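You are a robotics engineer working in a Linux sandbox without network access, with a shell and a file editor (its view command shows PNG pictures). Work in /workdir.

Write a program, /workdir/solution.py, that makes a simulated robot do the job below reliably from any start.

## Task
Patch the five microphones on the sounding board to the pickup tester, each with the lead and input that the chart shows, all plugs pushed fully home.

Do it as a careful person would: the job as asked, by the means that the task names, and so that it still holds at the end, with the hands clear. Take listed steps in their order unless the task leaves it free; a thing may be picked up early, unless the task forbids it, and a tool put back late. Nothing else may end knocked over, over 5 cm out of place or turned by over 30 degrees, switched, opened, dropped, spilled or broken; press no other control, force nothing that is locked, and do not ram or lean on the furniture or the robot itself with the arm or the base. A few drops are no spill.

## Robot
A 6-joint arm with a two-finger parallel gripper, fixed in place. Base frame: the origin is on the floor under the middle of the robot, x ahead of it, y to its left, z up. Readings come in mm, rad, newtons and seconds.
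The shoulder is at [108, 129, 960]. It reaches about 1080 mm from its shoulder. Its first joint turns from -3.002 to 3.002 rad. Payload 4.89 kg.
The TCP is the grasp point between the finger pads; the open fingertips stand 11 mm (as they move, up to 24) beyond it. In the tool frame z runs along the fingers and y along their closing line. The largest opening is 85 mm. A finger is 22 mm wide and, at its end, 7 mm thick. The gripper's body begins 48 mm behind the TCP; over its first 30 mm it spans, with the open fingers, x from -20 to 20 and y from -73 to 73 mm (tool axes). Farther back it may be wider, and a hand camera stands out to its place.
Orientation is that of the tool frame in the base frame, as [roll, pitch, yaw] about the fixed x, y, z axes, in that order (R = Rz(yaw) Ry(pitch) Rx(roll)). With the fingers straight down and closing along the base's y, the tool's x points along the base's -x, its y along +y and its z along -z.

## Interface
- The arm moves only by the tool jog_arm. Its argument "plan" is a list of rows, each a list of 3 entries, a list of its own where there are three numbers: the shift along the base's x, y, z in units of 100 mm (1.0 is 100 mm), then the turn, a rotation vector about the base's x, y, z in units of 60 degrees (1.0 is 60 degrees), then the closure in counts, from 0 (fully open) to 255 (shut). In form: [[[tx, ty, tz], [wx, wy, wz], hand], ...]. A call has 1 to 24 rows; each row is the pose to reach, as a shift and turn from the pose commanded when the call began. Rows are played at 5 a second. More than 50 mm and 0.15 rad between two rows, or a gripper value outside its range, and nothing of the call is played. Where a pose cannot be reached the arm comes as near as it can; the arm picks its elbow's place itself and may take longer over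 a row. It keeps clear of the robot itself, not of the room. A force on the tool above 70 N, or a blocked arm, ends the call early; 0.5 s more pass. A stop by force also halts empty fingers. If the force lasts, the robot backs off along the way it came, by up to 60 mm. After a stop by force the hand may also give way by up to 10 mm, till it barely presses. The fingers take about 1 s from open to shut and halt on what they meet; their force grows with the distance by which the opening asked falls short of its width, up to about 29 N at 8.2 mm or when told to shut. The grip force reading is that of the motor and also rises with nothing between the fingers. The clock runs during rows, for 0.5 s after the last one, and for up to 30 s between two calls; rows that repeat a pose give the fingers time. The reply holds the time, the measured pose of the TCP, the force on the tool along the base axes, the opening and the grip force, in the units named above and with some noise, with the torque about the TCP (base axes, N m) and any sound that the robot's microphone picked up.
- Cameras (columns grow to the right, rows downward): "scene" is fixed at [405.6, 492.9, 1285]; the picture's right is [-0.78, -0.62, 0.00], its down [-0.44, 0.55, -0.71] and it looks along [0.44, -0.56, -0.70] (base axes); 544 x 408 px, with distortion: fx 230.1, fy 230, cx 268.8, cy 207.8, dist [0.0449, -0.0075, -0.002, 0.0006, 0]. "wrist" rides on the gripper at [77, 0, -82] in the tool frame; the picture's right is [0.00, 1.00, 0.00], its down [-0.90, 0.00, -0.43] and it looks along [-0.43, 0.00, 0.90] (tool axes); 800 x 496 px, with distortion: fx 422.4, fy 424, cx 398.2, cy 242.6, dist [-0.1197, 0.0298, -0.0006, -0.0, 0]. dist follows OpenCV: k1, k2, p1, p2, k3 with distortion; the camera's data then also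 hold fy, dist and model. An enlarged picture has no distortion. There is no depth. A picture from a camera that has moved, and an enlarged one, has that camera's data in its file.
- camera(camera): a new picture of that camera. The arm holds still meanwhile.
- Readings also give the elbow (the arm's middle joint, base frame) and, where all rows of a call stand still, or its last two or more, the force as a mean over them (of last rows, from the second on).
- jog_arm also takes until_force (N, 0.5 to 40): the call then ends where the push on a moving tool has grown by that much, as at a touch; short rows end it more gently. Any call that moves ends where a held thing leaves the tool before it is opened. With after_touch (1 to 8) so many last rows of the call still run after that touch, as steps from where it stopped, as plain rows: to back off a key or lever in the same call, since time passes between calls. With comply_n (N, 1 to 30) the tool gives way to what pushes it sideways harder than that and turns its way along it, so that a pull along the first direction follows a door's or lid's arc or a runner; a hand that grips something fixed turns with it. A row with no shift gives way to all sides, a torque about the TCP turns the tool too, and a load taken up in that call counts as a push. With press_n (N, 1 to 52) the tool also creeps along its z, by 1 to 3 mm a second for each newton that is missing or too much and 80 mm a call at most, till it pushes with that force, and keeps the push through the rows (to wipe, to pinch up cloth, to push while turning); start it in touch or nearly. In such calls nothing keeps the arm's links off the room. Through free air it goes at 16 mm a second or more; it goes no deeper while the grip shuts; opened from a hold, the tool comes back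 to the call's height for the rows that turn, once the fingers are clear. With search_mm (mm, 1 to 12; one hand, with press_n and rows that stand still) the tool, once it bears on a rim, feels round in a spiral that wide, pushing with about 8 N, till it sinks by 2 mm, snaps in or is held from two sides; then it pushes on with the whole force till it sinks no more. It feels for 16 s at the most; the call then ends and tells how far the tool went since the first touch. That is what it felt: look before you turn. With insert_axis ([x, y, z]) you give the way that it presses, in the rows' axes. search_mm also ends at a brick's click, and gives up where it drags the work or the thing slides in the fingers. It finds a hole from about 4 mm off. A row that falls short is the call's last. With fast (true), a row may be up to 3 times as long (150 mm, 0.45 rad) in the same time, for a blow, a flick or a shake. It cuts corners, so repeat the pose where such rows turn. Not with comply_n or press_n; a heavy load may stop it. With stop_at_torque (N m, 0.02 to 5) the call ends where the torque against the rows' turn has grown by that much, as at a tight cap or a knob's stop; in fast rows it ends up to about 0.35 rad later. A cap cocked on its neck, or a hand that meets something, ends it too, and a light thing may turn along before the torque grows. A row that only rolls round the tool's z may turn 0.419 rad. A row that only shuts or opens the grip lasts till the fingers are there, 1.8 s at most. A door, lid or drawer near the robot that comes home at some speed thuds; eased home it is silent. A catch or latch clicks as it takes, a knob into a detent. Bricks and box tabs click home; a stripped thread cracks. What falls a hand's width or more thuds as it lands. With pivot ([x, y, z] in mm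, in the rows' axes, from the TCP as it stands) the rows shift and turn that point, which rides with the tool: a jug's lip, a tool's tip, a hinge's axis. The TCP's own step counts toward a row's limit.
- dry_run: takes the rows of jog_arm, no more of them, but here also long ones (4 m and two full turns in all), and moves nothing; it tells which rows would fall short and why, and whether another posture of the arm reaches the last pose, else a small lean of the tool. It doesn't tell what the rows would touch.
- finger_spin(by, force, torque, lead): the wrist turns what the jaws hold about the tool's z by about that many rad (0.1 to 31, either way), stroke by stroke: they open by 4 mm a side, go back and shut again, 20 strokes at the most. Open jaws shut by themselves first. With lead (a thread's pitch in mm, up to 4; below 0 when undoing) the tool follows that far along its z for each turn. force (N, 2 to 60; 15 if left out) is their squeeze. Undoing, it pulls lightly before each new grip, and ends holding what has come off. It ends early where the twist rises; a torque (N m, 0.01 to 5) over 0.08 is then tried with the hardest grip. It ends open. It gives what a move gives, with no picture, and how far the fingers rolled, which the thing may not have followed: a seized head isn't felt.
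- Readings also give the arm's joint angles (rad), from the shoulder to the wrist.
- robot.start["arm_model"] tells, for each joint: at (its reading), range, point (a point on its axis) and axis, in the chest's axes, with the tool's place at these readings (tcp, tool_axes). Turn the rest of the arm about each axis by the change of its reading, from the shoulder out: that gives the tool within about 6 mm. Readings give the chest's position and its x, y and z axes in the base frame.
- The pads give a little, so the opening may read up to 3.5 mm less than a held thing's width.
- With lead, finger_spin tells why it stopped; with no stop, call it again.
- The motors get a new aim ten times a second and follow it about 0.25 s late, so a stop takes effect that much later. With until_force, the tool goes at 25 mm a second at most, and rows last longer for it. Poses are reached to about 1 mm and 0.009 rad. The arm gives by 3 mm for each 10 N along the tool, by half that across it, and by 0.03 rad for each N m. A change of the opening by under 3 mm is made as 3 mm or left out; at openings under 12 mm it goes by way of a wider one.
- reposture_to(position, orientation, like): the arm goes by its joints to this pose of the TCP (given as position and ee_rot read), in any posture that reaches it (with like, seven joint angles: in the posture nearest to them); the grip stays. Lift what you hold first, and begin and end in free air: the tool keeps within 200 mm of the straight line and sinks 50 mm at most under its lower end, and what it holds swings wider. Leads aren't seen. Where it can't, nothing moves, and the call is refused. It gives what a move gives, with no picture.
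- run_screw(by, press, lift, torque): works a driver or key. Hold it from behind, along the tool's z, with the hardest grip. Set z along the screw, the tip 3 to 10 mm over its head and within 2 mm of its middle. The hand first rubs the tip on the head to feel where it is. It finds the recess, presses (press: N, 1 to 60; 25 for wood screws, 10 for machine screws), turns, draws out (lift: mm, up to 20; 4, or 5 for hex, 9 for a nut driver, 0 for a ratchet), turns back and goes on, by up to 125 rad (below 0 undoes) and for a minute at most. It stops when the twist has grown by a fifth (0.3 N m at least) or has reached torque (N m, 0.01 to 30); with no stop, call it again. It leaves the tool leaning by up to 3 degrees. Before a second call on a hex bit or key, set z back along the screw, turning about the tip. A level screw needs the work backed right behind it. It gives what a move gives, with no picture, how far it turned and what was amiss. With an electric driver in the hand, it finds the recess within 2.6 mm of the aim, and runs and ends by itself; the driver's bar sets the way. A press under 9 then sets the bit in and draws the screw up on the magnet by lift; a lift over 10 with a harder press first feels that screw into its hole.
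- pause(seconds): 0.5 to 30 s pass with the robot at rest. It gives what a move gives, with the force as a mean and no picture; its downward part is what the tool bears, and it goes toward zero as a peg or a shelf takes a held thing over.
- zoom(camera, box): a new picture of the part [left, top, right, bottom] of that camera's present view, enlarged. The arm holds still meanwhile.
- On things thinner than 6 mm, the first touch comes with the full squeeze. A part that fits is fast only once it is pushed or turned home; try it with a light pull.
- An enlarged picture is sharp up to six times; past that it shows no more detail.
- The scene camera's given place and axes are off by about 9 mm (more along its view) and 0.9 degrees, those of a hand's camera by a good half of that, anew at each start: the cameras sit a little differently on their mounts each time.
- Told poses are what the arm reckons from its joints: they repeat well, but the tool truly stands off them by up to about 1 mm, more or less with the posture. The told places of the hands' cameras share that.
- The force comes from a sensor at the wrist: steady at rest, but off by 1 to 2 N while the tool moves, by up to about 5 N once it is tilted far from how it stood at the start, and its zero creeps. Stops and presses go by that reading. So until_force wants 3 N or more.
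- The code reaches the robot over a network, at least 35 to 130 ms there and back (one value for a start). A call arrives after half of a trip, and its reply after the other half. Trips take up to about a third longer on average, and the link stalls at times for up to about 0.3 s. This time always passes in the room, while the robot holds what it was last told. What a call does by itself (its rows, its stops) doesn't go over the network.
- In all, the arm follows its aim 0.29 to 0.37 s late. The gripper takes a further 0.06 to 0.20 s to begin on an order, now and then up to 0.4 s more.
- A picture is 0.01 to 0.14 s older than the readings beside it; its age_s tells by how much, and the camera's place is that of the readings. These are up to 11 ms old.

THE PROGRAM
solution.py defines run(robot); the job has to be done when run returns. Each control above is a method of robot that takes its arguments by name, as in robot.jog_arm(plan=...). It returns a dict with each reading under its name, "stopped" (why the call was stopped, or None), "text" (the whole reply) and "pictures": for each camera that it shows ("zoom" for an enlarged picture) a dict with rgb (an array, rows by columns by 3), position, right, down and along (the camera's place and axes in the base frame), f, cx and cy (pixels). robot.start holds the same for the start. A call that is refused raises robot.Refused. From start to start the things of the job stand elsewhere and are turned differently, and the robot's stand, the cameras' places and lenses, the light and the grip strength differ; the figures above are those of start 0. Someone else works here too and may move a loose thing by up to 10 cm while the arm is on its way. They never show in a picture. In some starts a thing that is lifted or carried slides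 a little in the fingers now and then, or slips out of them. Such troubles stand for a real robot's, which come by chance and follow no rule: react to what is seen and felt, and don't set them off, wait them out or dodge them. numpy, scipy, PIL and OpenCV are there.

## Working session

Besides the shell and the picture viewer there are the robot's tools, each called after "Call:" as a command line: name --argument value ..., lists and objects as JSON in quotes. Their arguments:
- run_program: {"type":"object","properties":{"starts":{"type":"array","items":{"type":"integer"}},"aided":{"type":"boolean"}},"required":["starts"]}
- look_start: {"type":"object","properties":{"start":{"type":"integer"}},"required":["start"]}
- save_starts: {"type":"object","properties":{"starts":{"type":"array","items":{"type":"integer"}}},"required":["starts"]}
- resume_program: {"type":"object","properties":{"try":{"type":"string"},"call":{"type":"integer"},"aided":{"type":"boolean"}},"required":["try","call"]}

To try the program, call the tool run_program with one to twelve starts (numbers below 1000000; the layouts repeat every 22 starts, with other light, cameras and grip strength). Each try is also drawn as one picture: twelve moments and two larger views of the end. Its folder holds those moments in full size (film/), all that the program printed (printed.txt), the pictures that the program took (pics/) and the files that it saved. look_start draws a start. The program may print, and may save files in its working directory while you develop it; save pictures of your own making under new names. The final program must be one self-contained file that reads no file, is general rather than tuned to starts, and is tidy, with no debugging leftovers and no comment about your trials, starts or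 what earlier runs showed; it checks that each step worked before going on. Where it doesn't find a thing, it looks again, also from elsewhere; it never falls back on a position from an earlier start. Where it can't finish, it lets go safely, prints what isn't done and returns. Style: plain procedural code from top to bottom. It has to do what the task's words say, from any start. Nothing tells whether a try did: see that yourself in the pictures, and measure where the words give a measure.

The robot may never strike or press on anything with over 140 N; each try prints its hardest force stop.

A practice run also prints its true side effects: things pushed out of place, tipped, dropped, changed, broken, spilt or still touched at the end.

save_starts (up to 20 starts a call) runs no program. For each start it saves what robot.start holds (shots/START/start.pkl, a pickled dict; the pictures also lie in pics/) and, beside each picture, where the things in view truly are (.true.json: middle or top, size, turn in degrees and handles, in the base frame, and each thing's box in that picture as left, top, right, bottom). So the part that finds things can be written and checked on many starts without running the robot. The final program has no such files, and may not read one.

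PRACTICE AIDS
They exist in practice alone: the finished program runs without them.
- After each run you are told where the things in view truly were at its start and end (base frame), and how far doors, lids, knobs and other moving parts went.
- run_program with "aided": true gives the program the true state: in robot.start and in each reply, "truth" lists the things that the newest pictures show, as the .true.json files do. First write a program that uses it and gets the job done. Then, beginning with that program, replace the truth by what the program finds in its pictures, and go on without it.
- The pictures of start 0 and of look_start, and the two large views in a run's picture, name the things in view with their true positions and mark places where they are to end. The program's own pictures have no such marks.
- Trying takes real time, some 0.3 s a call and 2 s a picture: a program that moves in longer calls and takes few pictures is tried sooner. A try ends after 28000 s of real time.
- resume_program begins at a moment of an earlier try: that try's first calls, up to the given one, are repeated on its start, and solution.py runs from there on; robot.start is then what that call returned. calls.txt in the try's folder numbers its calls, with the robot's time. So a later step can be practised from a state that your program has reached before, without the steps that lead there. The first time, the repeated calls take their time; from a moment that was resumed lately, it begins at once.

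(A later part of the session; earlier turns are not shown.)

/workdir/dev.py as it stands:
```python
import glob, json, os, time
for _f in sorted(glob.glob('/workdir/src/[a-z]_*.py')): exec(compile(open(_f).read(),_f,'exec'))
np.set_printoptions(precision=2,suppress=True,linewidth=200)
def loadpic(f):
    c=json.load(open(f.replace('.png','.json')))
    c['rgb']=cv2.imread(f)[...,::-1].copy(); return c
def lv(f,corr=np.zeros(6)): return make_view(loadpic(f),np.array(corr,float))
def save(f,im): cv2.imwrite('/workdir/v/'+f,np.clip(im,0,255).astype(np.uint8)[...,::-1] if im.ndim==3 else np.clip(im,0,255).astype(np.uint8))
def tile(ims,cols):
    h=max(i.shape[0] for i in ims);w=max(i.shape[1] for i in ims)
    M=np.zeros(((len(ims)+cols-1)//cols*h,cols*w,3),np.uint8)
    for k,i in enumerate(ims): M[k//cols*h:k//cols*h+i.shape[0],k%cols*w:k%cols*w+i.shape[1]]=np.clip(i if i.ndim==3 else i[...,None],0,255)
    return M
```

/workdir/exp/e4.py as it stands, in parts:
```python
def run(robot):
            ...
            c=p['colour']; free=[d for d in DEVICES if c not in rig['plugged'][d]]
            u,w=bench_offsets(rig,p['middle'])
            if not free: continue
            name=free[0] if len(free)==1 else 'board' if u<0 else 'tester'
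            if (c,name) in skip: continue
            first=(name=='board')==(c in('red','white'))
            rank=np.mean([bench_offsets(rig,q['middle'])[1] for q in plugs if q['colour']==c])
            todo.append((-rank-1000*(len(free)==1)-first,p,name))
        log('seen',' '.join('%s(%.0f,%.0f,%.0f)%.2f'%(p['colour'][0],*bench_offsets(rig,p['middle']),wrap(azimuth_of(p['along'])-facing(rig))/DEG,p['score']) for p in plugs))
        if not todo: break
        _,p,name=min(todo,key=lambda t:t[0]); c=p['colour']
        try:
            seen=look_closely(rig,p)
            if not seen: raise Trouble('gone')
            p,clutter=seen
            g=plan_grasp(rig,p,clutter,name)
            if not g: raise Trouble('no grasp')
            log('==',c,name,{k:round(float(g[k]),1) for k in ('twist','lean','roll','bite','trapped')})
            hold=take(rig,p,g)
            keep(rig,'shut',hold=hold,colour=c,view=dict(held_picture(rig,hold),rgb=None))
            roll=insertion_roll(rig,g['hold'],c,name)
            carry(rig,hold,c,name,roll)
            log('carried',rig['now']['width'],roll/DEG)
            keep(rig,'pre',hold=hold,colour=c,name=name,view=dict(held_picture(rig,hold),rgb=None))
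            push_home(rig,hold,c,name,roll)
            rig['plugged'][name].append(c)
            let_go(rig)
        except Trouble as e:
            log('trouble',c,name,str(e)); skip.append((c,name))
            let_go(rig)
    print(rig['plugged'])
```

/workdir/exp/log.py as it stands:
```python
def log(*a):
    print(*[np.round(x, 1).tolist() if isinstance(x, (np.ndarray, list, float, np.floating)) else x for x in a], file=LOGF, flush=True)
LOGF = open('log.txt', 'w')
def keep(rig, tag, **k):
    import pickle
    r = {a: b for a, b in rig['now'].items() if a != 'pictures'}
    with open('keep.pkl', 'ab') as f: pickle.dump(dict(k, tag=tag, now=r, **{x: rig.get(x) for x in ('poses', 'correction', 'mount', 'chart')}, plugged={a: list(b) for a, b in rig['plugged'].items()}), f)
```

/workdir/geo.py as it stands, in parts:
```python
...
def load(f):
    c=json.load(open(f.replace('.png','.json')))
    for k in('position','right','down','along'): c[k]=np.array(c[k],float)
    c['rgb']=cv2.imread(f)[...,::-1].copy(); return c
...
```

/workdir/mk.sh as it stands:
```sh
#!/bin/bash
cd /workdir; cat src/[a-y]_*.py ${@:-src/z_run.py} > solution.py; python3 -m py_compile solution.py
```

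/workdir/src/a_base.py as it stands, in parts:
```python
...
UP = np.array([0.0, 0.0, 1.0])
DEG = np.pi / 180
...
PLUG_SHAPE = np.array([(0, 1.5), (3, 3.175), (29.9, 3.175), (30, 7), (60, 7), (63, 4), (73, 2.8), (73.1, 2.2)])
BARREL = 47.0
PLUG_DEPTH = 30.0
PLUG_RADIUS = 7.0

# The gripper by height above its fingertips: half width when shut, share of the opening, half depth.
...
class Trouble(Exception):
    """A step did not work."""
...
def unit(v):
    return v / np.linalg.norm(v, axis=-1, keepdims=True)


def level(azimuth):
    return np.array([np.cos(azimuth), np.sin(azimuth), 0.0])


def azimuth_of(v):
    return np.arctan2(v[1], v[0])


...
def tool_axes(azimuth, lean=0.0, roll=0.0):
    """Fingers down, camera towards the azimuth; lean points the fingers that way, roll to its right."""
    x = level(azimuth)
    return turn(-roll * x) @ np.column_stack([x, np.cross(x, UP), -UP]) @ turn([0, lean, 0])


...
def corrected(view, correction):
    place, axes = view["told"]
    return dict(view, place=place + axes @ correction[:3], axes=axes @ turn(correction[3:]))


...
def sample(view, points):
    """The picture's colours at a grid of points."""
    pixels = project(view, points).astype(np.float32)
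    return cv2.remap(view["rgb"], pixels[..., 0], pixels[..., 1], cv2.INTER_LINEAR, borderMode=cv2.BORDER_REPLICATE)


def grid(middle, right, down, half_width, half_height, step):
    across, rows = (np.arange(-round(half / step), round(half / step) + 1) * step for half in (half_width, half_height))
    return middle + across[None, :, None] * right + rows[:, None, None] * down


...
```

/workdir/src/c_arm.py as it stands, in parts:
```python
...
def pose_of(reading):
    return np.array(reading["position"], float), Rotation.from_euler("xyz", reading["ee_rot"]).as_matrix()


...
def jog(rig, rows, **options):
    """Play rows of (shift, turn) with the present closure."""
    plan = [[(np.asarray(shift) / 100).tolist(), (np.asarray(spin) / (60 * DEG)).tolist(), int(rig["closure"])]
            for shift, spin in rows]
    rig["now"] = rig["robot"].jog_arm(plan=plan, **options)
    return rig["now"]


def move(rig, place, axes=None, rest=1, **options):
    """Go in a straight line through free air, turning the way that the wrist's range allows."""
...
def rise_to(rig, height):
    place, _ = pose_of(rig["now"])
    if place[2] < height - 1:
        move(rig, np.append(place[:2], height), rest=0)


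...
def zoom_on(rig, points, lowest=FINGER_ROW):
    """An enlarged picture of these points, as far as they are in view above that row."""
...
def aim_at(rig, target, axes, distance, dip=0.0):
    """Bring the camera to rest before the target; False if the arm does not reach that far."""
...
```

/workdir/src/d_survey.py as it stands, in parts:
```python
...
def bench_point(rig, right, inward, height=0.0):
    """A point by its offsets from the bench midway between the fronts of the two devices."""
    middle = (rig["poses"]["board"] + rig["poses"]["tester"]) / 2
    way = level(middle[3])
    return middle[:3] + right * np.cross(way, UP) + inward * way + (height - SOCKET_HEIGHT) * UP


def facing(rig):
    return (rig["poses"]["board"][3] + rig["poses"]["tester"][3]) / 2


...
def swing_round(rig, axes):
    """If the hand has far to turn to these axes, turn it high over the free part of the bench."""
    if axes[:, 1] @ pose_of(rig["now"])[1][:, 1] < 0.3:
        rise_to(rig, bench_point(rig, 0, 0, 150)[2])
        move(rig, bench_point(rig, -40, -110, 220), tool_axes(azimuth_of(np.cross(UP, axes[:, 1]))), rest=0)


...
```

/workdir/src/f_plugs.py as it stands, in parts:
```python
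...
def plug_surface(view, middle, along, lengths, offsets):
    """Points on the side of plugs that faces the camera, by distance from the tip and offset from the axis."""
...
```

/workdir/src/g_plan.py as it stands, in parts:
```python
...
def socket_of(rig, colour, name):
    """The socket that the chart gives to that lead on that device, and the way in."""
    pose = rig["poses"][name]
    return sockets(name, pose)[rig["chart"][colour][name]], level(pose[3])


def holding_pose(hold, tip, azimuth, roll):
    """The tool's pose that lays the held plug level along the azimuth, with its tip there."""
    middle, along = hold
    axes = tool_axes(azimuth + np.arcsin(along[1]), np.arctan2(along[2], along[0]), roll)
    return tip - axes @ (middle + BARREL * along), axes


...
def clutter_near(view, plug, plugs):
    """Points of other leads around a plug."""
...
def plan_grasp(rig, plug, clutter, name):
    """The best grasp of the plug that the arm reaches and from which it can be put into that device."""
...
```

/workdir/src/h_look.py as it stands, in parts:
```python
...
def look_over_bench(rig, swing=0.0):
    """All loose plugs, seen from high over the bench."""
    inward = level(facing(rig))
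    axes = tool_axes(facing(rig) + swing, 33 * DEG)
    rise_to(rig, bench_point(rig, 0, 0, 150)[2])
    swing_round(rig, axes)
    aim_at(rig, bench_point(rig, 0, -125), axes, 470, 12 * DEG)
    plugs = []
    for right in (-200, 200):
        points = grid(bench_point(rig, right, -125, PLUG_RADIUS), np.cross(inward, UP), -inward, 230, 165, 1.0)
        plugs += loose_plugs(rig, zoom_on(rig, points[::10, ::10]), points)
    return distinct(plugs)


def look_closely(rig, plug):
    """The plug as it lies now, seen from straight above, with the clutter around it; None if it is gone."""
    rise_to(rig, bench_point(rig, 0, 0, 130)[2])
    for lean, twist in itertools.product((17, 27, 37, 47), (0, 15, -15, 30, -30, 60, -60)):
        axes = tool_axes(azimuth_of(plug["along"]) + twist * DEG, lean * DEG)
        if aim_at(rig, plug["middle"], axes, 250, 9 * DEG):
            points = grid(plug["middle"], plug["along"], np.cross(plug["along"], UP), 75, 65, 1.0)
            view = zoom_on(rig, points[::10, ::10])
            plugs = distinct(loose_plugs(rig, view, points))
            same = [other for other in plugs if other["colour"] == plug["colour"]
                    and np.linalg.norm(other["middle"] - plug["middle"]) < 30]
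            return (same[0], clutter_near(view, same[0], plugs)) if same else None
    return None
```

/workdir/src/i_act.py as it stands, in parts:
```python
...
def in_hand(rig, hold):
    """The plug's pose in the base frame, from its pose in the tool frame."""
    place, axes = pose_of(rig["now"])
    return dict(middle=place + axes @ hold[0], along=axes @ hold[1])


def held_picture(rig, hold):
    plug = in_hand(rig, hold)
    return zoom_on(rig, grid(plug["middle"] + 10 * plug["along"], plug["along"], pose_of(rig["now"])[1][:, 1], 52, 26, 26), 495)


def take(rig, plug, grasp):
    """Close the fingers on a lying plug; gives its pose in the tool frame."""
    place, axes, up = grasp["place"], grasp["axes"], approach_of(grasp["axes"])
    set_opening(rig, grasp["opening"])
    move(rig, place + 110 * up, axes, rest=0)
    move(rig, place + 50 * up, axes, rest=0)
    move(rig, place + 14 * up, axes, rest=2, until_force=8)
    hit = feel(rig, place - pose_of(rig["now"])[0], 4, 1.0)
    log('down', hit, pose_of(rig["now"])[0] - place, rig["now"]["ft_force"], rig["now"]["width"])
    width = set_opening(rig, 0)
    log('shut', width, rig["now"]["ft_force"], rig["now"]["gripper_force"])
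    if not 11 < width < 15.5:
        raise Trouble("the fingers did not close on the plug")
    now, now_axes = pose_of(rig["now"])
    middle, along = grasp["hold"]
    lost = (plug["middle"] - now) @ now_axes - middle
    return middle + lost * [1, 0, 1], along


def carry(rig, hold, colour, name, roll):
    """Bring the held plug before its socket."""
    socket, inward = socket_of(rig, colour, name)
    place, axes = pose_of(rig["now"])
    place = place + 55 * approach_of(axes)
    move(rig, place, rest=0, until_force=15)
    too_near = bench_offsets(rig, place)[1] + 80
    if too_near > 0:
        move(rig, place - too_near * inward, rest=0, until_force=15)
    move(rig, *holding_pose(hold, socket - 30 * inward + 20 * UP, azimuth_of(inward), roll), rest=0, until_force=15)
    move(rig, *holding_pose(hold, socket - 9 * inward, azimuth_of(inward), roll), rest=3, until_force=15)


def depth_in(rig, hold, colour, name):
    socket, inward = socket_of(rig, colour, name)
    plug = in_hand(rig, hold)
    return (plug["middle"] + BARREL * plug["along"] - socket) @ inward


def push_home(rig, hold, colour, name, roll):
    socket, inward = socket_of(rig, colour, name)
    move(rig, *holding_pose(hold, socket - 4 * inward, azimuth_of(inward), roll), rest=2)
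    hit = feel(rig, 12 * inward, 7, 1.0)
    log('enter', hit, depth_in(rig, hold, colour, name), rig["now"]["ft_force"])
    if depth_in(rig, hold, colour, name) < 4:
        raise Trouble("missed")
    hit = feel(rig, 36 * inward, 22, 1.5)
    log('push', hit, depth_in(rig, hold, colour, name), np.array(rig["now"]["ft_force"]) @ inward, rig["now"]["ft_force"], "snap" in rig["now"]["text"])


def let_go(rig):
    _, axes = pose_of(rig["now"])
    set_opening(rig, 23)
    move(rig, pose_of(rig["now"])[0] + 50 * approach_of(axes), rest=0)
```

View /workdir/v/a.png

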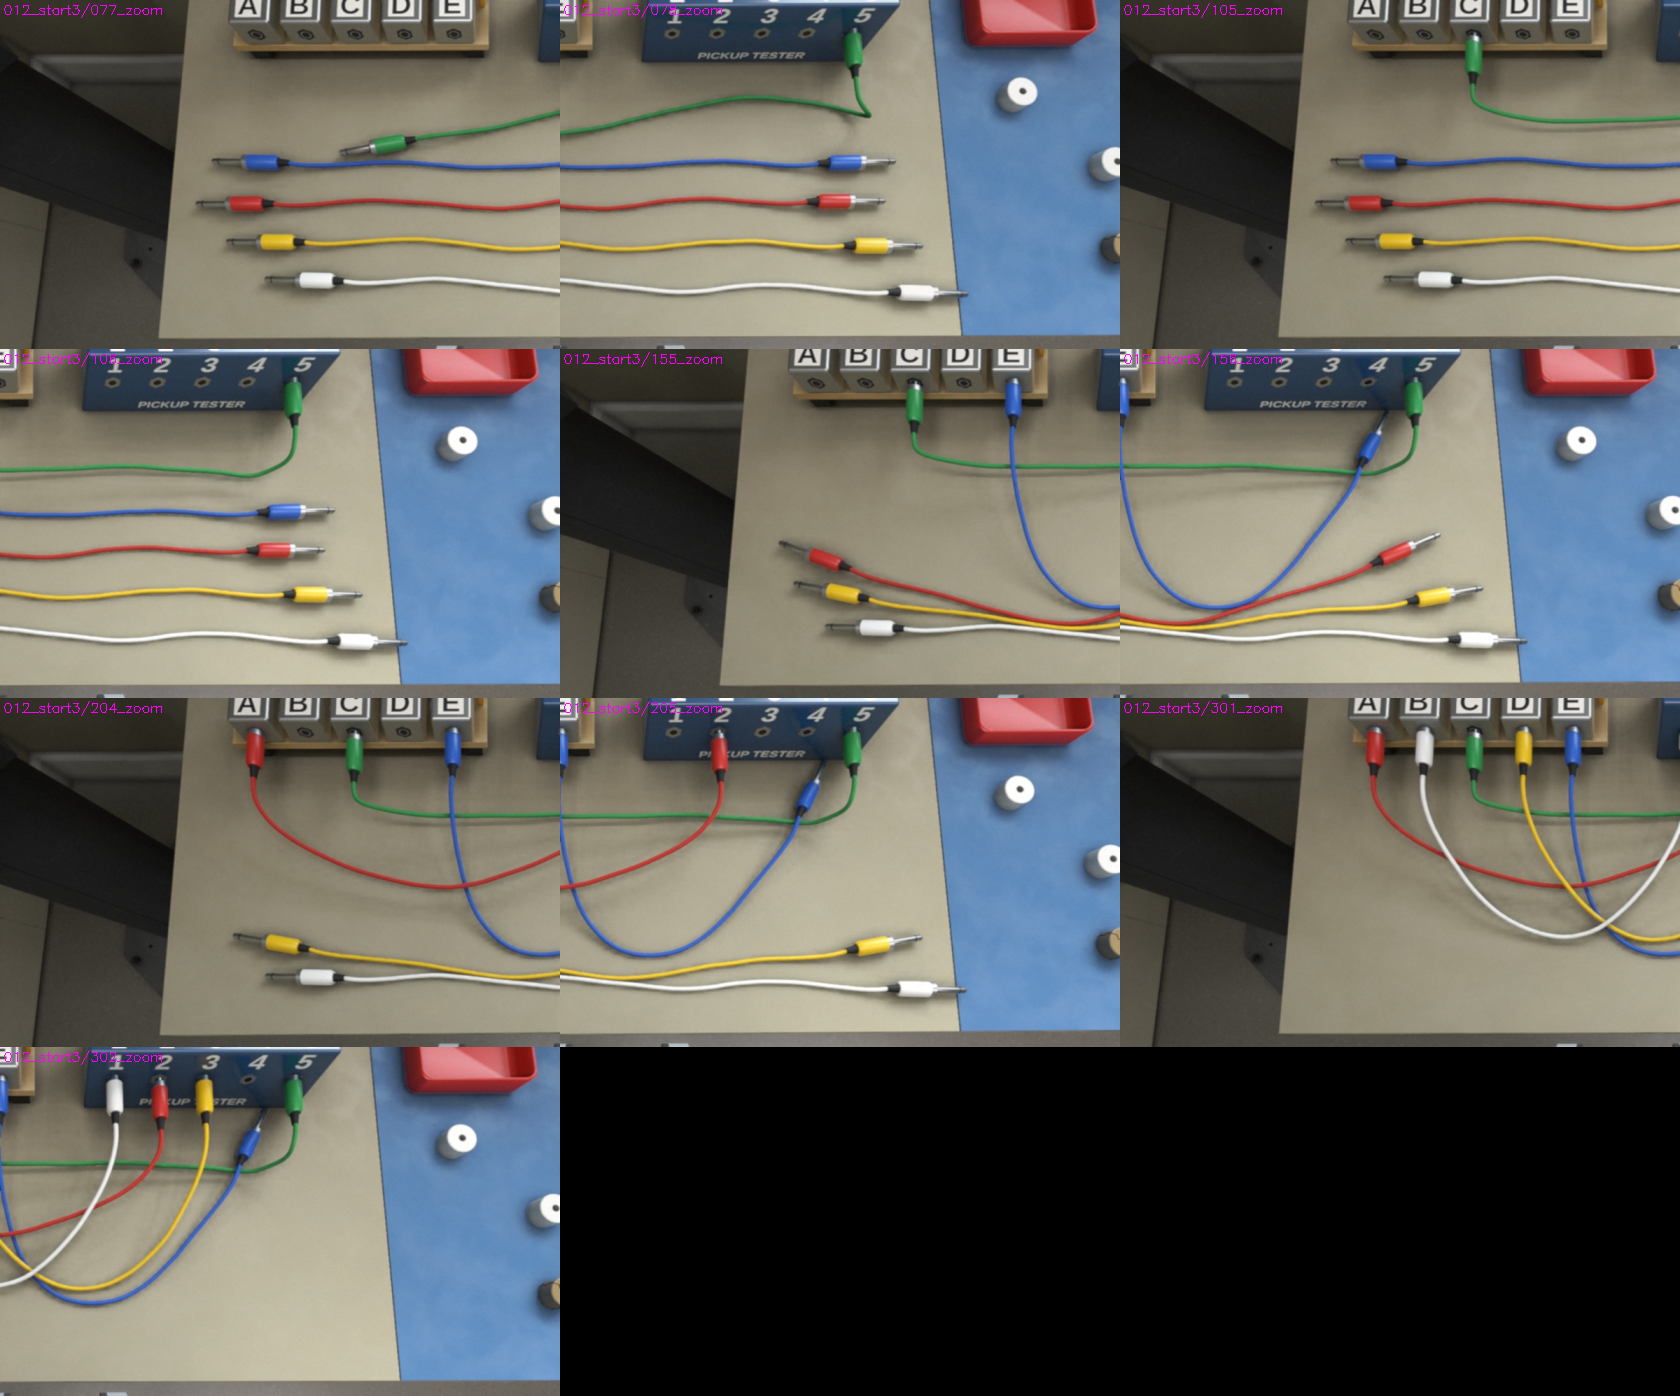

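```bash
cd /workdir && cat >> dev.py <<'EOF'
import pickle
def keeps(run):
    out=[]
    with open(run+'/keep.pkl','rb') as f:
        while True:
            try: out.append(pickle.load(f))
            except EOFError: break
    Z=[(f,json.load(open(f))) for f in sorted(glob.glob(run+'/pics/*zoom.json'))]
    for k in out:
        if 'view' in k:
            v=k['view']
            f=min(Z,key=lambda z:np.linalg.norm(np.array(z[1]['position'])-v['told'][0])+abs(z[1]['cx']-v['centre'][0])+abs(z[1]['cy']-v['centre'][1]))[0]
            v['rgb']=np.float32(cv2.imread(f.replace('.json','.png'))[...,::-1]); k['file']=f
    return out
EOF
cat > t14.py <<'EOF'
from dev import *
ims=[]
for run in ('runs/012_start3','runs/012_start21'):
  for k in keeps(run):
    v=k['view']; p=in_hand(k,k['hold'])
    im=sample(v,plug_surface(v,p['middle'],p['along'],np.arange(-6,80,0.2),np.arange(-11,11.1,0.2))).astype(np.uint8)
    for s in (0,7,28.5,34.5,60,63,73): cv2.line(im,(0,int((s+6)*5)),(12,int((s+6)*5)),(255,0,255),1)
    cv2.line(im,(55,0),(55,20),(255,0,255),1)
    ims.append(im)
print(v['rgb'].shape,v['focal'])
save('a.png',tile(ims,14))
EOF
python3 t14.py
```

```text
(499, 800, 3) [596.5 596.5]
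```

View /workdir/v/a.png

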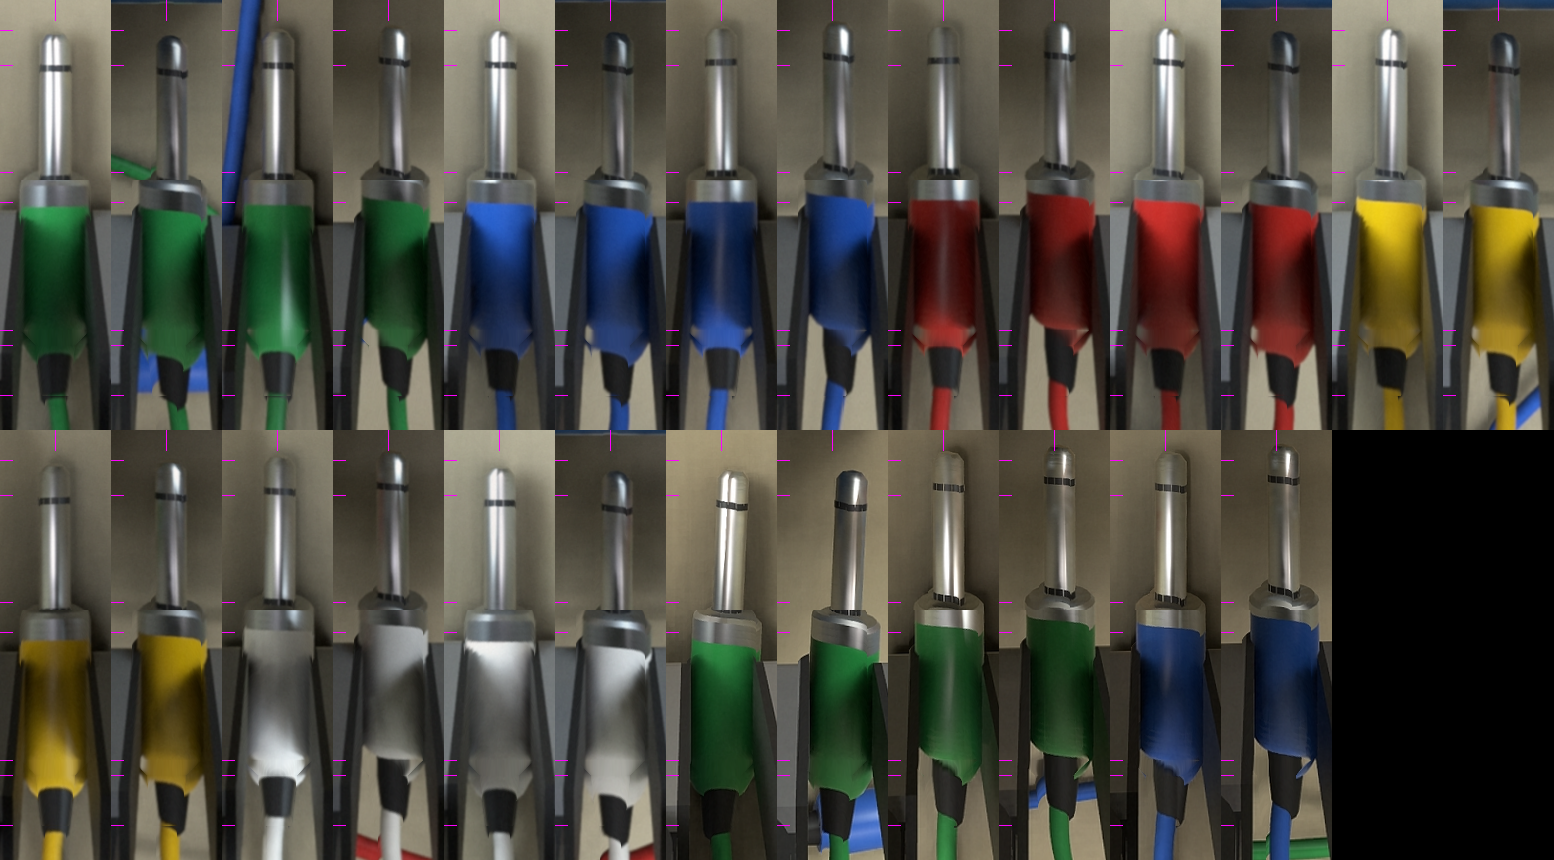

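```bash
cd /workdir && cat > src/f2_held.py <<'EOF'
EOF
rm src/f2_held.py; cat >> src/f_plugs.py <<'EOF'
def mark_responses(view, middle, along, shifts):
    """How strongly each mark of a plug shows when it is moved back along the plug by each shift."""
    side = unit(np.cross(along, view["place"] - middle))
    responses = []
    for length, radius, kind in PLUG_MARKS:
        arc = np.linspace(-0.6, 0.6, 11)[:, None]
        points = (middle + (BARREL - length - shifts)[:, None, None] * along
                  + min(radius, 4) * np.sin(arc) * side + np.sqrt(radius ** 2 - (min(radius, 4) * np.sin(arc)) ** 2) * np.cross(side, along))
        shades = np.log(sample(view, points) + 15)
        slope = ndimage.gaussian_filter1d(shades, 4, axis=0, order=1).mean(axis=1) * 10
        bend = ndimage.gaussian_filter1d(shades.max(axis=2), 6, axis=0, order=2).mean(axis=1) * 60
        responses.append(dict(line=bend, step=np.linalg.norm(slope, axis=1), darker=-slope.min(axis=1),
                              brighter=slope.max(axis=1))[kind])
    return np.array(responses)


def find_marks(view, middle, along, reach):
    """The shift of each mark from its expected place, and how strongly it shows."""
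    shifts = np.arange(-reach - 2, reach + 2, 0.1)
    responses = mark_responses(view, middle, along, shifts)
    wide = np.sqrt(np.maximum(ndimage.maximum_filter1d(responses, 15), 0))
    lengths = np.array([mark[0] for mark in PLUG_MARKS])
    first, last = (v.reshape(-1, 1) for v in np.meshgrid(*[np.arange(20, len(shifts) - 20, 3)] * 2))
    places = (first + (last - first) * (lengths - lengths[0]) / np.ptp(lengths)).astype(int)
    scores = wide[np.arange(len(lengths)), places].sum(axis=1) - 0.002 * abs(first - last)[:, 0]
    best = [at - 10 + row[at - 10:at + 11].argmax() for row, at in zip(responses, places[scores.argmax()])]
    return shifts[best], responses[np.arange(len(lengths)), best]


def find_sides(view, middle, along):
    """How far to the side the plug's ring and its barrel lie."""
    side, offsets = unit(np.cross(along, view["place"] - middle)), np.arange(-11, 11.05, 0.1)

    def shades(lengths, lift):
        points = middle + (BARREL - np.array(lengths))[:, None, None] * along + offsets[:, None] * side
        return np.log(sample(view, points + lift[:, None] * np.cross(side, along)) + 15)

    around = shades(7 + np.array([-1.8, -0.3, 0.3, 1.8]), np.sqrt(np.maximum(10 - offsets ** 2, 0))).max(axis=2)
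    ring = np.clip(np.minimum(around[0], around[3]) - around[1:3].mean(axis=0), 0, 0.3)
    ring = ndimage.gaussian_filter1d(ndimage.uniform_filter1d(ring, 63), 5)
    edges = np.linalg.norm(ndimage.gaussian_filter1d(shades(np.arange(35.5, 50), 0 * offsets).mean(axis=0), 4, axis=0, order=1), axis=1)
    barrel = np.sqrt(edges[:-140]) + np.sqrt(edges[140:])
    return side, offsets[ring.argmax()], offsets[70 + barrel.argmax()]


def fit_held(view, middle, along):
    """The pose of a plug that is held in the camera's plane, from the marks along it; None if they do not fit."""
    lengths, radii = np.array([mark[:2] for mark in PLUG_MARKS]).T
    for reach in (12, 2):
        shifts, strengths = find_marks(view, middle, along, reach)
        top = unit(np.cross(np.cross(along, view["place"] - middle), along))
        sights = unit(middle + np.outer(BARREL - lengths - shifts, along) + np.outer(radii, top) - view["place"])

        def moved(x):
            return middle + x[0] * along + x[1] * top, unit(along + x[2] * top), unit(top - x[2] * along)

        def errors(x):
            centre, axis, up = moved(x)
            marks = centre + np.outer(BARREL - lengths, axis) + np.outer(radii, up) - view["place"]
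            return np.append(np.cross(marks, sights) @ np.cross(along, top) / 0.1, x / [10, 5, 0.2])

        fit = least_squares(errors, np.zeros(3))
        middle, along, _ = moved(fit.x)
        side, ring, barrel = find_sides(view, middle, along)
        middle, along = middle + barrel * side, unit(along + (ring - barrel) / (BARREL - 7) * side)
    return middle, along, strengths, fit.fun[:len(lengths)] * 0.1


EOF
python3 - <<'EOF'
s=open('/workdir/src/a_base.py').read()
s=s.replace('''BARREL = 47.0
''','''BARREL = 47.0
# The marks along a plug: black ring, front and rear of the barrel, end of the sleeve; distance from the tip and radius.
PLUG_MARKS = [(7.0, 3.175, "line"), (34.5, 7.0, "step"), (60.0, 7.0, "darker"), (73.0, 2.8, "brighter")]
''')
open('/workdir/src/a_base.py','w').write(s)
EOF
cat > t15.py <<'EOF'
from dev import *
import sys
for run in sys.argv[1:]:
  for k in keeps(run):
    if 'view' not in k: continue
    v=corrected(dict(k['view'],told=k['mount']),k['correction']); m0,a0=k['hold']
    sh,_=find_marks(v,m0,a0,12)
    m,a,st,res=fit_held(v,m0,a0); top=np.array([a0[2],0,-a0[0]]); d=m+BARREL*a-m0-BARREL*a0
    print(k['tag'][:3],k['colour'][0],sh,'tip',np.array([d@a0,d[1],d@top]),'pitch %.1f yaw %.1f'%(np.arcsin(a@top)/DEG,np.arcsin(a[1])/DEG),st,res)
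EOF
python3 t15.py runs/012_start3 runs/012_start21
```

```text
shu g [2.5 2.8 4.  2. ] tip [-0.55  1.01  6.75] pitch 3.6 yaw 1.7 [0.55 0.59 0.38 0.38] [-0.17  0.47 -0.65  0.34]
pre g [2.4 2.6 4.  2. ] tip [-0.23  0.87  7.41] pitch 4.1 yaw 1.4 [0.44 0.62 0.61 0.42] [-0.2   0.53 -0.73  0.39]
shu g [-0.2  0.3  1.6 -0.4] tip [2.17 0.59 7.58] pitch 3.8 yaw -0.1 [0.44 0.77 0.73 0.43] [-0.18  0.49 -0.68  0.36]
pre g [-0.1  0.3  1.6 -0.4] tip [2.27 0.19 8.28] pitch 4.5 yaw -1.7 [0.47 0.54 0.55 0.37] [-0.2   0.55 -0.76  0.4 ]
shu b [1.6 1.9 3.1 1.1] tip [0.54 0.66 7.6 ] pitch 4.2 yaw 1.3 [0.57 0.68 0.71 0.5 ] [-0.2   0.53 -0.73  0.39]
pre b [1.6 1.9 3.1 1.1] tip [0.44 0.53 7.15] pitch 3.9 yaw -1.4 [0.44 0.83 0.65 0.45] [-0.21  0.56 -0.76  0.4 ]
shu b [-0.9 -0.4  0.7 -1.3] tip [2.97 0.35 7.95] pitch 4.3 yaw -0.4 [0.36 1.05 0.9  0.73] [-0.2   0.53 -0.73  0.39]
pre b [-0.9 -0.5  0.7 -1.3] tip [2.83 0.19 7.38] pitch 4.1 yaw -1.7 [0.46 0.72 0.61 0.48] [-0.21  0.56 -0.77  0.41]
shu r [-1.2 -0.6  0.7 -1.3] tip [3.16 0.49 7.91] pitch 4.1 yaw -0.1 [0.34 1.31 0.94 0.76] [-0.19  0.53 -0.73  0.39]
pre r [-1.1 -0.7  0.7 -1.3] tip [3.29 0.4  8.34] pitch 4.5 yaw -1.6 [0.41 0.87 0.64 0.51] [-0.21  0.57 -0.78  0.41]
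shu r [1.1 1.6 3.1 1.1] tip [1.05 1.01 7.57] pitch 3.7 yaw 1.7 [0.62 0.84 0.69 0.46] [-0.19  0.53 -0.72  0.38]
pre r [1.1 1.5 3.  1.1] tip [0.96 0.53 7.15] pitch 3.5 yaw -1.4 [0.46 0.81 0.65 0.42] [-0.21  0.56 -0.76  0.4 ]
shu y [1.3 1.6 2.8 0.8] tip [0.82 1.01 7.59] pitch 4.3 yaw 1.7 [0.57 1.09 0.87 0.59] [-0.19  0.52 -0.71  0.38]
pre y [1.3 1.6 2.6 0.5] tip [1.14 0.52 8.74] pitch 5.2 yaw -1.4 [0.38 1.23 0.81 0.4 ] [-0.22  0.59 -0.8   0.42]
shu y [0.7 1.4 2.5 0.5] tip [1.61 0.35 8.62] pitch 4.5 yaw -0.4 [0.39 0.92 1.09 0.94] [-0.18  0.48 -0.67  0.35]
pre y [0.8 1.2 2.5 0.5] tip [1.53 0.17 8.15] pitch 4.3 yaw -1.9 [0.46 1.12 0.78 0.52] [-0.21  0.56 -0.77  0.41]
shu w [-0.9 -0.4  0.7 -1.3] tip [3.   0.82 7.98] pitch 4.3 yaw 0.1 [0.37 0.36 1.18 0.94] [-0.19  0.53 -0.73  0.39]
pre w [-0.8 -0.5  0.7 -1.3] tip [2.99 0.72 7.85] pitch 4.2 yaw 1.0 [0.46 1.24 1.02 0.79] [-0.2   0.54 -0.74  0.39]
shu w [3.3 3.6 4.9 2.9] tip [-1.19  0.96  7.14] pitch 3.9 yaw 2.1 [0.56 1.23 0.5  0.26] [-0.2   0.54 -0.74  0.39]
pre w [3.3 3.6 4.9 2.9] tip [-0.84  0.43  8.3 ] pitch 4.7 yaw -2.1 [0.47 1.72 0.57 0.3 ] [-0.22  0.6  -0.82  0.43]
shu g [3.2 3.5 4.9 2.9] tip [-2.13  3.58  7.87] pitch 4.8 yaw 4.1 [0.69 0.72 0.68 0.29] [-0.19  0.52 -0.71  0.38]
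pre g [3.1 3.4 4.9 2.9] tip [-1.89  3.18  8.83] pitch 5.2 yaw 1.2 [0.49 0.67 0.8  0.45] [-0.2   0.54 -0.74  0.4 ]
shu g [-2.  -1.6 -0.2 -2.1] tip [3.29 0.82 5.88] pitch 3.0 yaw -0.4 [0.46 1.22 0.92 0.75] [-0.17  0.46 -0.65  0.35]
pre g [-2.  -1.6 -0.2 -2.1] tip [3.34 0.83 6.13] pitch 3.2 yaw 0.6 [0.6  0.95 0.81 0.55] [-0.17  0.48 -0.67  0.36]
shu b [-2.1 -1.7 -0.3 -2.2] tip [3.59 1.27 6.66] pitch 3.7 yaw 1.1 [0.49 1.12 0.85 0.59] [-0.19  0.51 -0.71  0.38]
pre b [-2.1 -1.7 -0.4 -2.2] tip [3.48 0.93 6.17] pitch 3.3 yaw 0.6 [0.65 0.78 0.95 0.68] [-0.18  0.49 -0.69  0.37]
```

```bash
cd /workdir && python3 - <<'EOF'
s=open('/workdir/src/a_base.py').read()
s=s.replace('(34.5, 7.0, "step"), (60.0, 7.0, "darker"), (73.0, 2.8, "brighter")','(34.9, 7.0, "step"), (61.7, 7.0, "darker"), (72.7, 2.8, "brighter")')
open('/workdir/src/a_base.py','w').write(s)

s=open('/workdir/src/f_plugs.py').read()
a=s.index('def mark_responses')
s=s[:a]+'''def find_marks(view, middle, along, reach):
    """How far each mark of a plug lies behind its expected place, and how strongly it shows."""
    shifts = np.arange(-reach - 2, reach + 2, 0.04)
    side = unit(np.cross(along, view["place"] - middle))
    responses = []
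    for length, radius, kind in PLUG_MARKS:
        across = np.linspace(-0.55, 0.55, 11)[:, None] * min(radius, 4)
        arc = across * side + np.sqrt(radius ** 2 - across ** 2) * np.cross(side, along)
        shades = np.log(sample(view, middle + (BARREL - length - shifts)[:, None, None] * along + arc) + 15).mean(axis=1)
        slope = ndimage.gaussian_filter1d(shades, 10, axis=0, order=1) * 25
        bend = ndimage.gaussian_filter1d(shades.max(axis=1), 15, order=2, truncate=6) * 375
        responses.append(dict(line=bend, step=np.linalg.norm(slope, axis=1), darker=-slope.min(axis=1),
                              brighter=slope.max(axis=1))[kind])
    responses, marks = np.array(responses), np.arange(len(PLUG_MARKS))
    wide = np.sqrt(np.maximum(ndimage.maximum_filter1d(responses, 35), 0))
    lengths = np.array([mark[0] for mark in PLUG_MARKS])
    first, last = (v.reshape(-1, 1) for v in np.meshgrid(*[np.arange(50, len(shifts) - 50, 6)] * 2))
    places = (first + (last - first) * (lengths - lengths[0]) / np.ptp(lengths)).astype(int)
    likeliest = places[np.argmax(wide[marks, places].sum(axis=1) - 0.001 * abs(first - last)[:, 0])]
    best = [at - 22 + row[at - 22:at + 23].argmax() for row, at in zip(responses, likeliest)]
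    return shifts[best], responses[marks, best]


def ring_offset(view, middle, along):
    """The shift to the side that centres a plug on its black ring."""
    side, offsets = unit(np.cross(along, view["place"] - middle)), np.arange(-9, 9.05, 0.1)[:, None]
    length, radius, _ = PLUG_MARKS[0]
    arc = offsets * side + np.sqrt(np.maximum(radius ** 2 - offsets ** 2, 0)) * np.cross(side, along)
    points = middle + (BARREL - length + np.array([-1.8, -0.3, 0.3, 1.8]))[:, None, None] * along + arc
    shades = np.log(sample(view, points).max(axis=2) + 15)
    dark = np.clip(np.minimum(shades[0], shades[3]) - shades[1:3].mean(axis=0), 0, 0.3)
    return offsets[ndimage.gaussian_filter1d(ndimage.uniform_filter1d(dark, 63), 5).argmax()] * side


def fit_marks(view, middle, along, shifts, spreads):
    """The pose that explains the shifts of the marks, and the misfit; it may slide, rise and tilt by the spreads."""
    lengths, radii = np.array([mark[:2] for mark in PLUG_MARKS]).T
    side = unit(np.cross(along, view["place"] - middle))
    top = np.cross(side, along)
    sights = unit(middle + np.outer(BARREL - lengths - shifts, along) + np.outer(radii, top) - view["place"])

    def moved(x):
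        return middle + x[0] * along + x[1] * top, unit(along + x[2] * top)

    def errors(x):
        centre, axis = moved(x)
        marks = centre + np.outer(BARREL - lengths, axis) + np.outer(radii, np.cross(side, axis)) - view["place"]
        return np.append(np.cross(marks, sights) @ side / 0.1, x / spreads)

    fit = least_squares(errors, np.zeros(3))
    return *moved(fit.x), 0.1 * abs(fit.fun[:-3]).max()


'''
open('/workdir/src/f_plugs.py','w').write(s)

s=open('/workdir/src/h_look.py').read()
s=s.replace('''    axes = tool_axes(facing(rig) + swing, 33 * DEG)
    rise_to(rig, bench_point(rig, 0, 0, 150)[2])
    swing_round(rig, axes)
    aim_at(rig, bench_point(rig, 0, -125), axes, 470, 12 * DEG)
''','''    rise_to(rig, bench_point(rig, 0, 0, 150)[2])
    swing_round(rig, tool_axes(facing(rig) + swing))
    if not any(aim_at(rig, bench_point(rig, 0, -125), tool_axes(facing(rig) + swing, 33 * DEG, roll * DEG), 470, 12 * DEG)
               for roll in (0, 6, 12, 18, 24)):
        return []
''')
s=s.replace('''            return (same[0], clutter_near(view, same[0], plugs)) if same else None
''','''            if not same:
                return None
            plug = same[0]
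            plug["middle"] = plug["middle"] - np.median(find_marks(view, plug["middle"], plug["along"], 4)[0]) * plug["along"]
            return plug, clutter_near(view, plug, plugs)
''')
open('/workdir/src/h_look.py','w').write(s)

s=open('/workdir/src/i_act.py').read()
a=s.index('def held_picture'); b=s.index('def take(')
s=s[:a]+'''def measure_hold(rig, hold):
    """The plug's pose in the tool frame as the hand camera shows it, starting from the expected pose."""
    if not 11 < rig["now"]["width"] < 15.5:
        raise Trouble("the fingers do not hold the plug")
    plug = in_hand(rig, hold)
    view = zoom_on(rig, grid(plug["middle"] + 8 * plug["along"], plug["along"], pose_of(rig["now"])[1][:, 1], 56, 28, 28), 495)
    keep(rig, 'held', hold=hold, view=dict(view, rgb=None))
    view = corrected(dict(view, told=rig["mount"]), rig["correction"])
    middle, along = hold
    shifts, strengths = find_marks(view, middle, along, 12)
    free = fit_marks(view, middle, along, shifts, [10, 5, 0.2])
    slid = fit_marks(view, middle, along, shifts, [10, 0.01, 0.001])
    middle, along, misfit = slid
    middle = middle + ring_offset(view, middle, along)
    top = np.array([along[2], 0, -along[0]])
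    log('held', shifts, strengths, 'free', (free[0] + BARREL * free[1] - middle - BARREL * along) @ top, free[1] @ top / DEG, free[2] * 10, slid[2] * 10, middle)
    return middle, along


'''+s[b:]
a=s.index('    if not 11 < width < 15.5:\n        raise Trouble("the fingers did not close')
b=s.index('def carry')
s=s[:a]+'''    now, now_axes = pose_of(rig["now"])
    middle, along = grasp["hold"]
    return measure_hold(rig, (((plug["middle"] - now) @ now_axes) * [1, 0, 1], along))


'''+s[b:]
a=s.index('def push_home'); b=s.index('def let_go')
s=s[:a]+'''def advance(rig, way, distance, step):
    """Go on that far from the commanded pose; gives the force that then pushes back."""
    count = int(abs(distance) / step) + 1
    shares = np.append(np.arange(1, count + 1) / count, np.ones(3))
    return -way @ jog(rig, [(way * distance * share, np.zeros(3)) for share in shares])["ft_force"]


def push_home(rig, hold, colour, name, roll, offset=np.zeros(3)):
    socket, inward = socket_of(rig, colour, name)
    move(rig, *holding_pose(hold, socket - 4 * inward + offset, azimuth_of(inward), roll), rest=3)
    rest = np.array(rig["now"]["ft_force"])
    out = []
    for d in (7, 3, 3, 20, 3, 3, 3, 3, 3):
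        force = advance(rig, inward, d, 1.5) + rest @ inward
        F = rig["now"]["ft_force"] - rest
        out.append('%.1f:%.0f(%.0f,%.0f)%s' % (depth_in(rig, hold, colour, name), force, F @ np.cross(inward, UP), F[2], '*' if 'snap' in rig["now"]["text"] else ''))
        if force > 15 and depth_in(rig, hold, colour, name) < 6:
            log('miss', *out)
            advance(rig, inward, -18, 3)
            return False
        if force > 28:
            break
    force = advance(rig, inward, -force / 3, 3) + rest @ inward
    log('push', *out, force)
    return True


'''+s[b:]
open('/workdir/src/i_act.py','w').write(s)

s=open('/workdir/exp/e4.py').read()
s=s.replace("g=plan_grasp(rig,p,clutter,name)","""L=(0,10,20,30,40)[n%5]
            global grasp_options
            old=grasp_options
            grasp_options=lambda *a:[o for o in old(*a) if o['lean']==L]
            g=plan_grasp(rig,p,clutter,name)
            grasp_options=old
            g=g or plan_grasp(rig,p,clutter,name)""")
s=s.replace("            keep(rig,'shut',hold=hold,colour=c,view=dict(held_picture(rig,hold),rgb=None))\n","")
s=s.replace("keep(rig,'pre',hold=hold,colour=c,name=name,view=dict(held_picture(rig,hold),rgb=None))","hold=measure_hold(rig,hold)")
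s=s.replace("            push_home(rig,hold,c,name,roll)","""            a,b=[(0,0),(0,1.5),(0,-1.5),(1.5,0),(0,2.5),(0,-2.5),(-2.5,0),(0,3.5),(0,-3.5),(3.5,0)][n%10]
            log('offset',a,b)
            push_home(rig,hold,c,name,roll,a*level(facing(rig)-np.pi/2)+b*UP) or push_home(rig,hold,c,name,roll)""")
s=s.replace("log('seen'","0 and log('seen'")
open('/workdir/exp/e5.py','w').write(s)
EOF
./mk.sh exp/log.py exp/e5.py
```

```text
(no output)
```

Call:
run_program --starts '[15]'

```text
start 15: the program ran to its end; ended at 538 s after 285 calls; force stops 0; side effects: none; picture: runs/013_start15/film.png
truly, at the start (base frame, mm): red patch lead middle [584.0, 470.0, 743.0]; red jack plug middle [417.0, 302.0, 747.0], turned -49.0 degrees; red jack plug middle [752.0, 636.0, 747.0], turned -49.0 degrees; white patch lead middle [656.0, 407.0, 743.0]; white jack plug middle [489.0, 239.0, 747.0], turned -49.0 degrees; white jack plug middle [824.0, 573.0, 747.0], turned -49.0 degrees; green patch lead middle [545.0, 533.0, 743.0]; green jack plug middle [379.0, 364.0, 747.0], turned -49.0 degrees; green jack plug middle [712.0, 700.0, 747.0], turned -48.0 degrees; yellow patch lead middle [623.0, 453.0, 743.0]; yellow jack plug middle [461.0, 280.0, 747.0], turned -47.0 degrees; yellow jack plug middle [785.0, 625.0, 747.0], turned -47.0 degrees; blue patch lead middle [558.0, 496.0, 743.0]; blue jack plug middle [391.0, 328.0, 747.0], turned -49.0 degrees; blue jack plug middle [726.0, 662.0, 747.0], turned -49.0 degrees
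truly, at the end (base frame, mm): red patch lead middle [524.0, 438.0, 753.0]; red jack plug middle [371.0, 265.0, 747.0], turned 129.0 degrees; red jack plug middle [553.0, 635.0, 786.0], turned 44.0 degrees; white patch lead middle [643.0, 436.0, 724.0]; white jack plug middle [525.0, 607.0, 786.0], turned -136.0 degrees; white jack plug middle [690.0, 363.0, 546.0], turned -25.0 degrees; green patch lead middle [569.0, 525.0, 753.0]; green jack plug middle [391.0, 472.0, 786.0], turned 52.0 degrees; green jack plug middle [707.0, 709.0, 747.0], turned -23.0 degrees; yellow patch lead middle [585.0, 499.0, 762.0]; yellow jack plug middle [422.0, 503.0, 786.0], turned -140.0 degrees; yellow jack plug middle [581.0, 663.0, 786.0], turned 43.0 degrees; blue patch lead middle [555.0, 518.0, 752.0]; blue jack plug middle [358.0, 406.0, 747.0], turned 109.0 degrees; blue jack plug middle [610.0, 691.0, 786.0], turned -118.0 degrees
sockets seen in 7 pictures, misfit 0.18 mm
{'board': ['green', 'yellow', 'white'], 'tester': ['blue', 'red', 'yellow', 'white']}
```

```bash
cd /workdir && grep -v -e '^down' -e '^shut' -e '^carried' runs/013_start15/log.txt | cut -c1-200 | sed 's/, / /g'
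```

```text
== green tester {'twist': -24.0 'lean': 0.0 'roll': -20.0 'bite': -1.3 'trapped': 0.0}
trouble green tester the fingers do not hold the plug
== green board {'twist': 0.0 'lean': 10.0 'roll': 0.0 'bite': 3.7 'trapped': 0.4}
held [-1.3 -1.2 -0.9 -1.2] [0.30000001192092896 1.100000023841858 0.699999988079071 0.5] free 1.0 0.3 1.4 2.4 [2.3 1.0 23.9]
held [-0.1 -0.0 0.4 0.2] [0.5 1.100000023841858 0.699999988079071 0.800000011920929] free 0.9 0.1 1.4 2.7 [2.2 0.7 23.9]
offset 0 1.5
push 2.1:2(2,-1) 5.3:0(1,0) 8.1:-0(0,0) 25.0:10(2,-3) 27.7:12(1,-2) 29.7:13(1,-2)* 29.7:22(-0,-2) 29.8:30(-0,-1) 0.6
== blue tester {'twist': 0.0 'lean': 20.0 'roll': 0.0 'bite': 2.2 'trapped': 0.0}
held [0.2 0.2 0.9 0.3] [0.4000000059604645 0.800000011920929 1.0 0.699999988079071] free 1.6 0.7 3.1 4.7 [-1.5 1.3 20.9]
held [-0.2 -0.1 0.6 0.0] [0.4000000059604645 0.8999999761581421 1.0 0.8999999761581421] free 1.9 0.8 2.9 4.8 [-1.6 1.4 20.9]
offset 0 -1.5
push 2.7:2(2,2) 5.7:2(4,2) 8.8:2(4,2) 25.4:9(5,2) 28.2:9(5,3)* 29.7:13(3,3) 29.7:17(5,2) 29.7:24(2,4) 29.7:31(2,4) 9.1
== blue board {'twist': 0.0 'lean': 0.0 'roll': 5.0 'bite': 4.0 'trapped': 5.5}
trouble blue board the fingers do not hold the plug
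== red board {'twist': 0.0 'lean': 5.0 'roll': 0.0 'bite': 4.0 'trapped': 5.5}
trouble red board the fingers do not hold the plug
== red tester {'twist': 16.0 'lean': 0.0 'roll': 10.0 'bite': 2.9 'trapped': 0.0}
held [-0.4 -0.2 -0.1 -0.0] [0.5 0.800000011920929 0.800000011920929 0.5] free 0.2 -0.2 0.2 1.4 [2.0 0.8 21.1]
held [-0.1 -0.0 0.2 0.2] [0.5 0.800000011920929 1.0 0.8999999761581421] free 0.0 -0.3 0.1 1.4 [2.0 1.1 21.1]
offset 0 -2.5
push 1.4:5(-1,1) 5.9:2(0,3) 8.8:2(2,2) 22.6:15(1,3) 25.5:15(1,3) 28.2:15(1,2) 30.0:20(-1,3)* 30.0:25(-1,3) 30.0:32(-1,3) 9.8
== yellow board {'twist': 0.0 'lean': 10.0 'roll': 0.0 'bite': 3.7 'trapped': 0.0}
held [-1.0 -0.8 -0.5 -0.8] [0.4000000059604645 0.8999999761581421 1.100000023841858 0.800000011920929] free 1.6 0.7 1.3 2.6 [2.8 1.0 20.2]
held [-0.2 -0.0 0.4 0.1] [0.5 1.0 0.8999999761581421 1.2000000476837158] free 1.5 0.6 1.2 2.7 [2.8 0.8 20.2]
offset -2.5 0
miss -0.9:9(1,0) -0.8:18(0,1)
push 2.5:1(2,1) 5.5:1(4,0) 8.4:2(3,-0) 26.1:9(4,-0) 27.9:9(4,-1)* 29.3:15(3,-0) 29.3:23(4,-1) 29.3:29(2,1) 6.6
== white board {'twist': 0.0 'lean': 20.0 'roll': 0.0 'bite': 2.2 'trapped': 0.0}
held [-6.8 -5.1 -0.2 -0.6] [0.10000000149011612 1.2999999523162842 1.2000000476837158 0.8999999761581421] free 10.0 -1.7 9.0 33.3 [2.0 8.5 21.8]
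held [-10.2 -8.4 -8.1 -9.8] [0.0 0.6000000238418579 0.0 0.20000000298023224] free 10.6 7.8 2.9 11.0 [10.4 2.1 25.4]
offset 0 3.5
push 2.6:0(1,0) 6.1:-0(1,1) 9.3:0(0,0) 12.6:44(-2,2) 5.2
== yellow tester {'twist': 0.0 'lean': 30.0 'roll': 0.0 'bite': 1.0 'trapped': 0.0}
held [0.2 0.3 1.3 0.5] [0.4000000059604645 0.4000000059604645 1.2999999523162842 0.800000011920929] free 2.0 1.0 4.6 6.9 [-1.7 1.1 22.3]
held [-0.4 -0.2 0.8 -0.0] [0.30000001192092896 0.5 1.2000000476837158 1.0] free 2.3 1.0 4.4 7.0 [-1.7 1.2 22.2]
offset 0 -3.5
push 0.5:6(-0,2) 6.1:0(2,2) 8.1:2(2,2) 19.8:20(0,4) 24.8:15(2,3) 28.4:15(1,4) 29.9:16(3,4)* 30.0:23(0,4) 30.0:27(-0,5) 9.3
== white tester {'twist': 0.0 'lean': 5.0 'roll': 5.0 'bite': 3.7 'trapped': 5.8}
held [-0.9 -0.9 -0.6 -0.7] [0.5 0.30000001192092896 1.100000023841858 0.8999999761581421] free 0.2 -0.1 0.9 1.7 [-0.2 1.2 22.9]
held [-0.1 -0.1 0.3 0.1] [0.5 1.7000000476837158 1.2999999523162842 1.2000000476837158] free 0.3 -0.1 1.1 1.9 [-0.2 1.0 22.9]
offset 3.5 0
push 1.3:4(-3,-1) 5.9:2(-6,-0) 8.8:2(-5,0) 24.8:10(-7,0) 28.0:10(-8,0) 30.0:12(-8,-0)* 30.1:19(-9,0) 30.2:26(-9,-1) 30.3:30(-10,-0) 8.5
```

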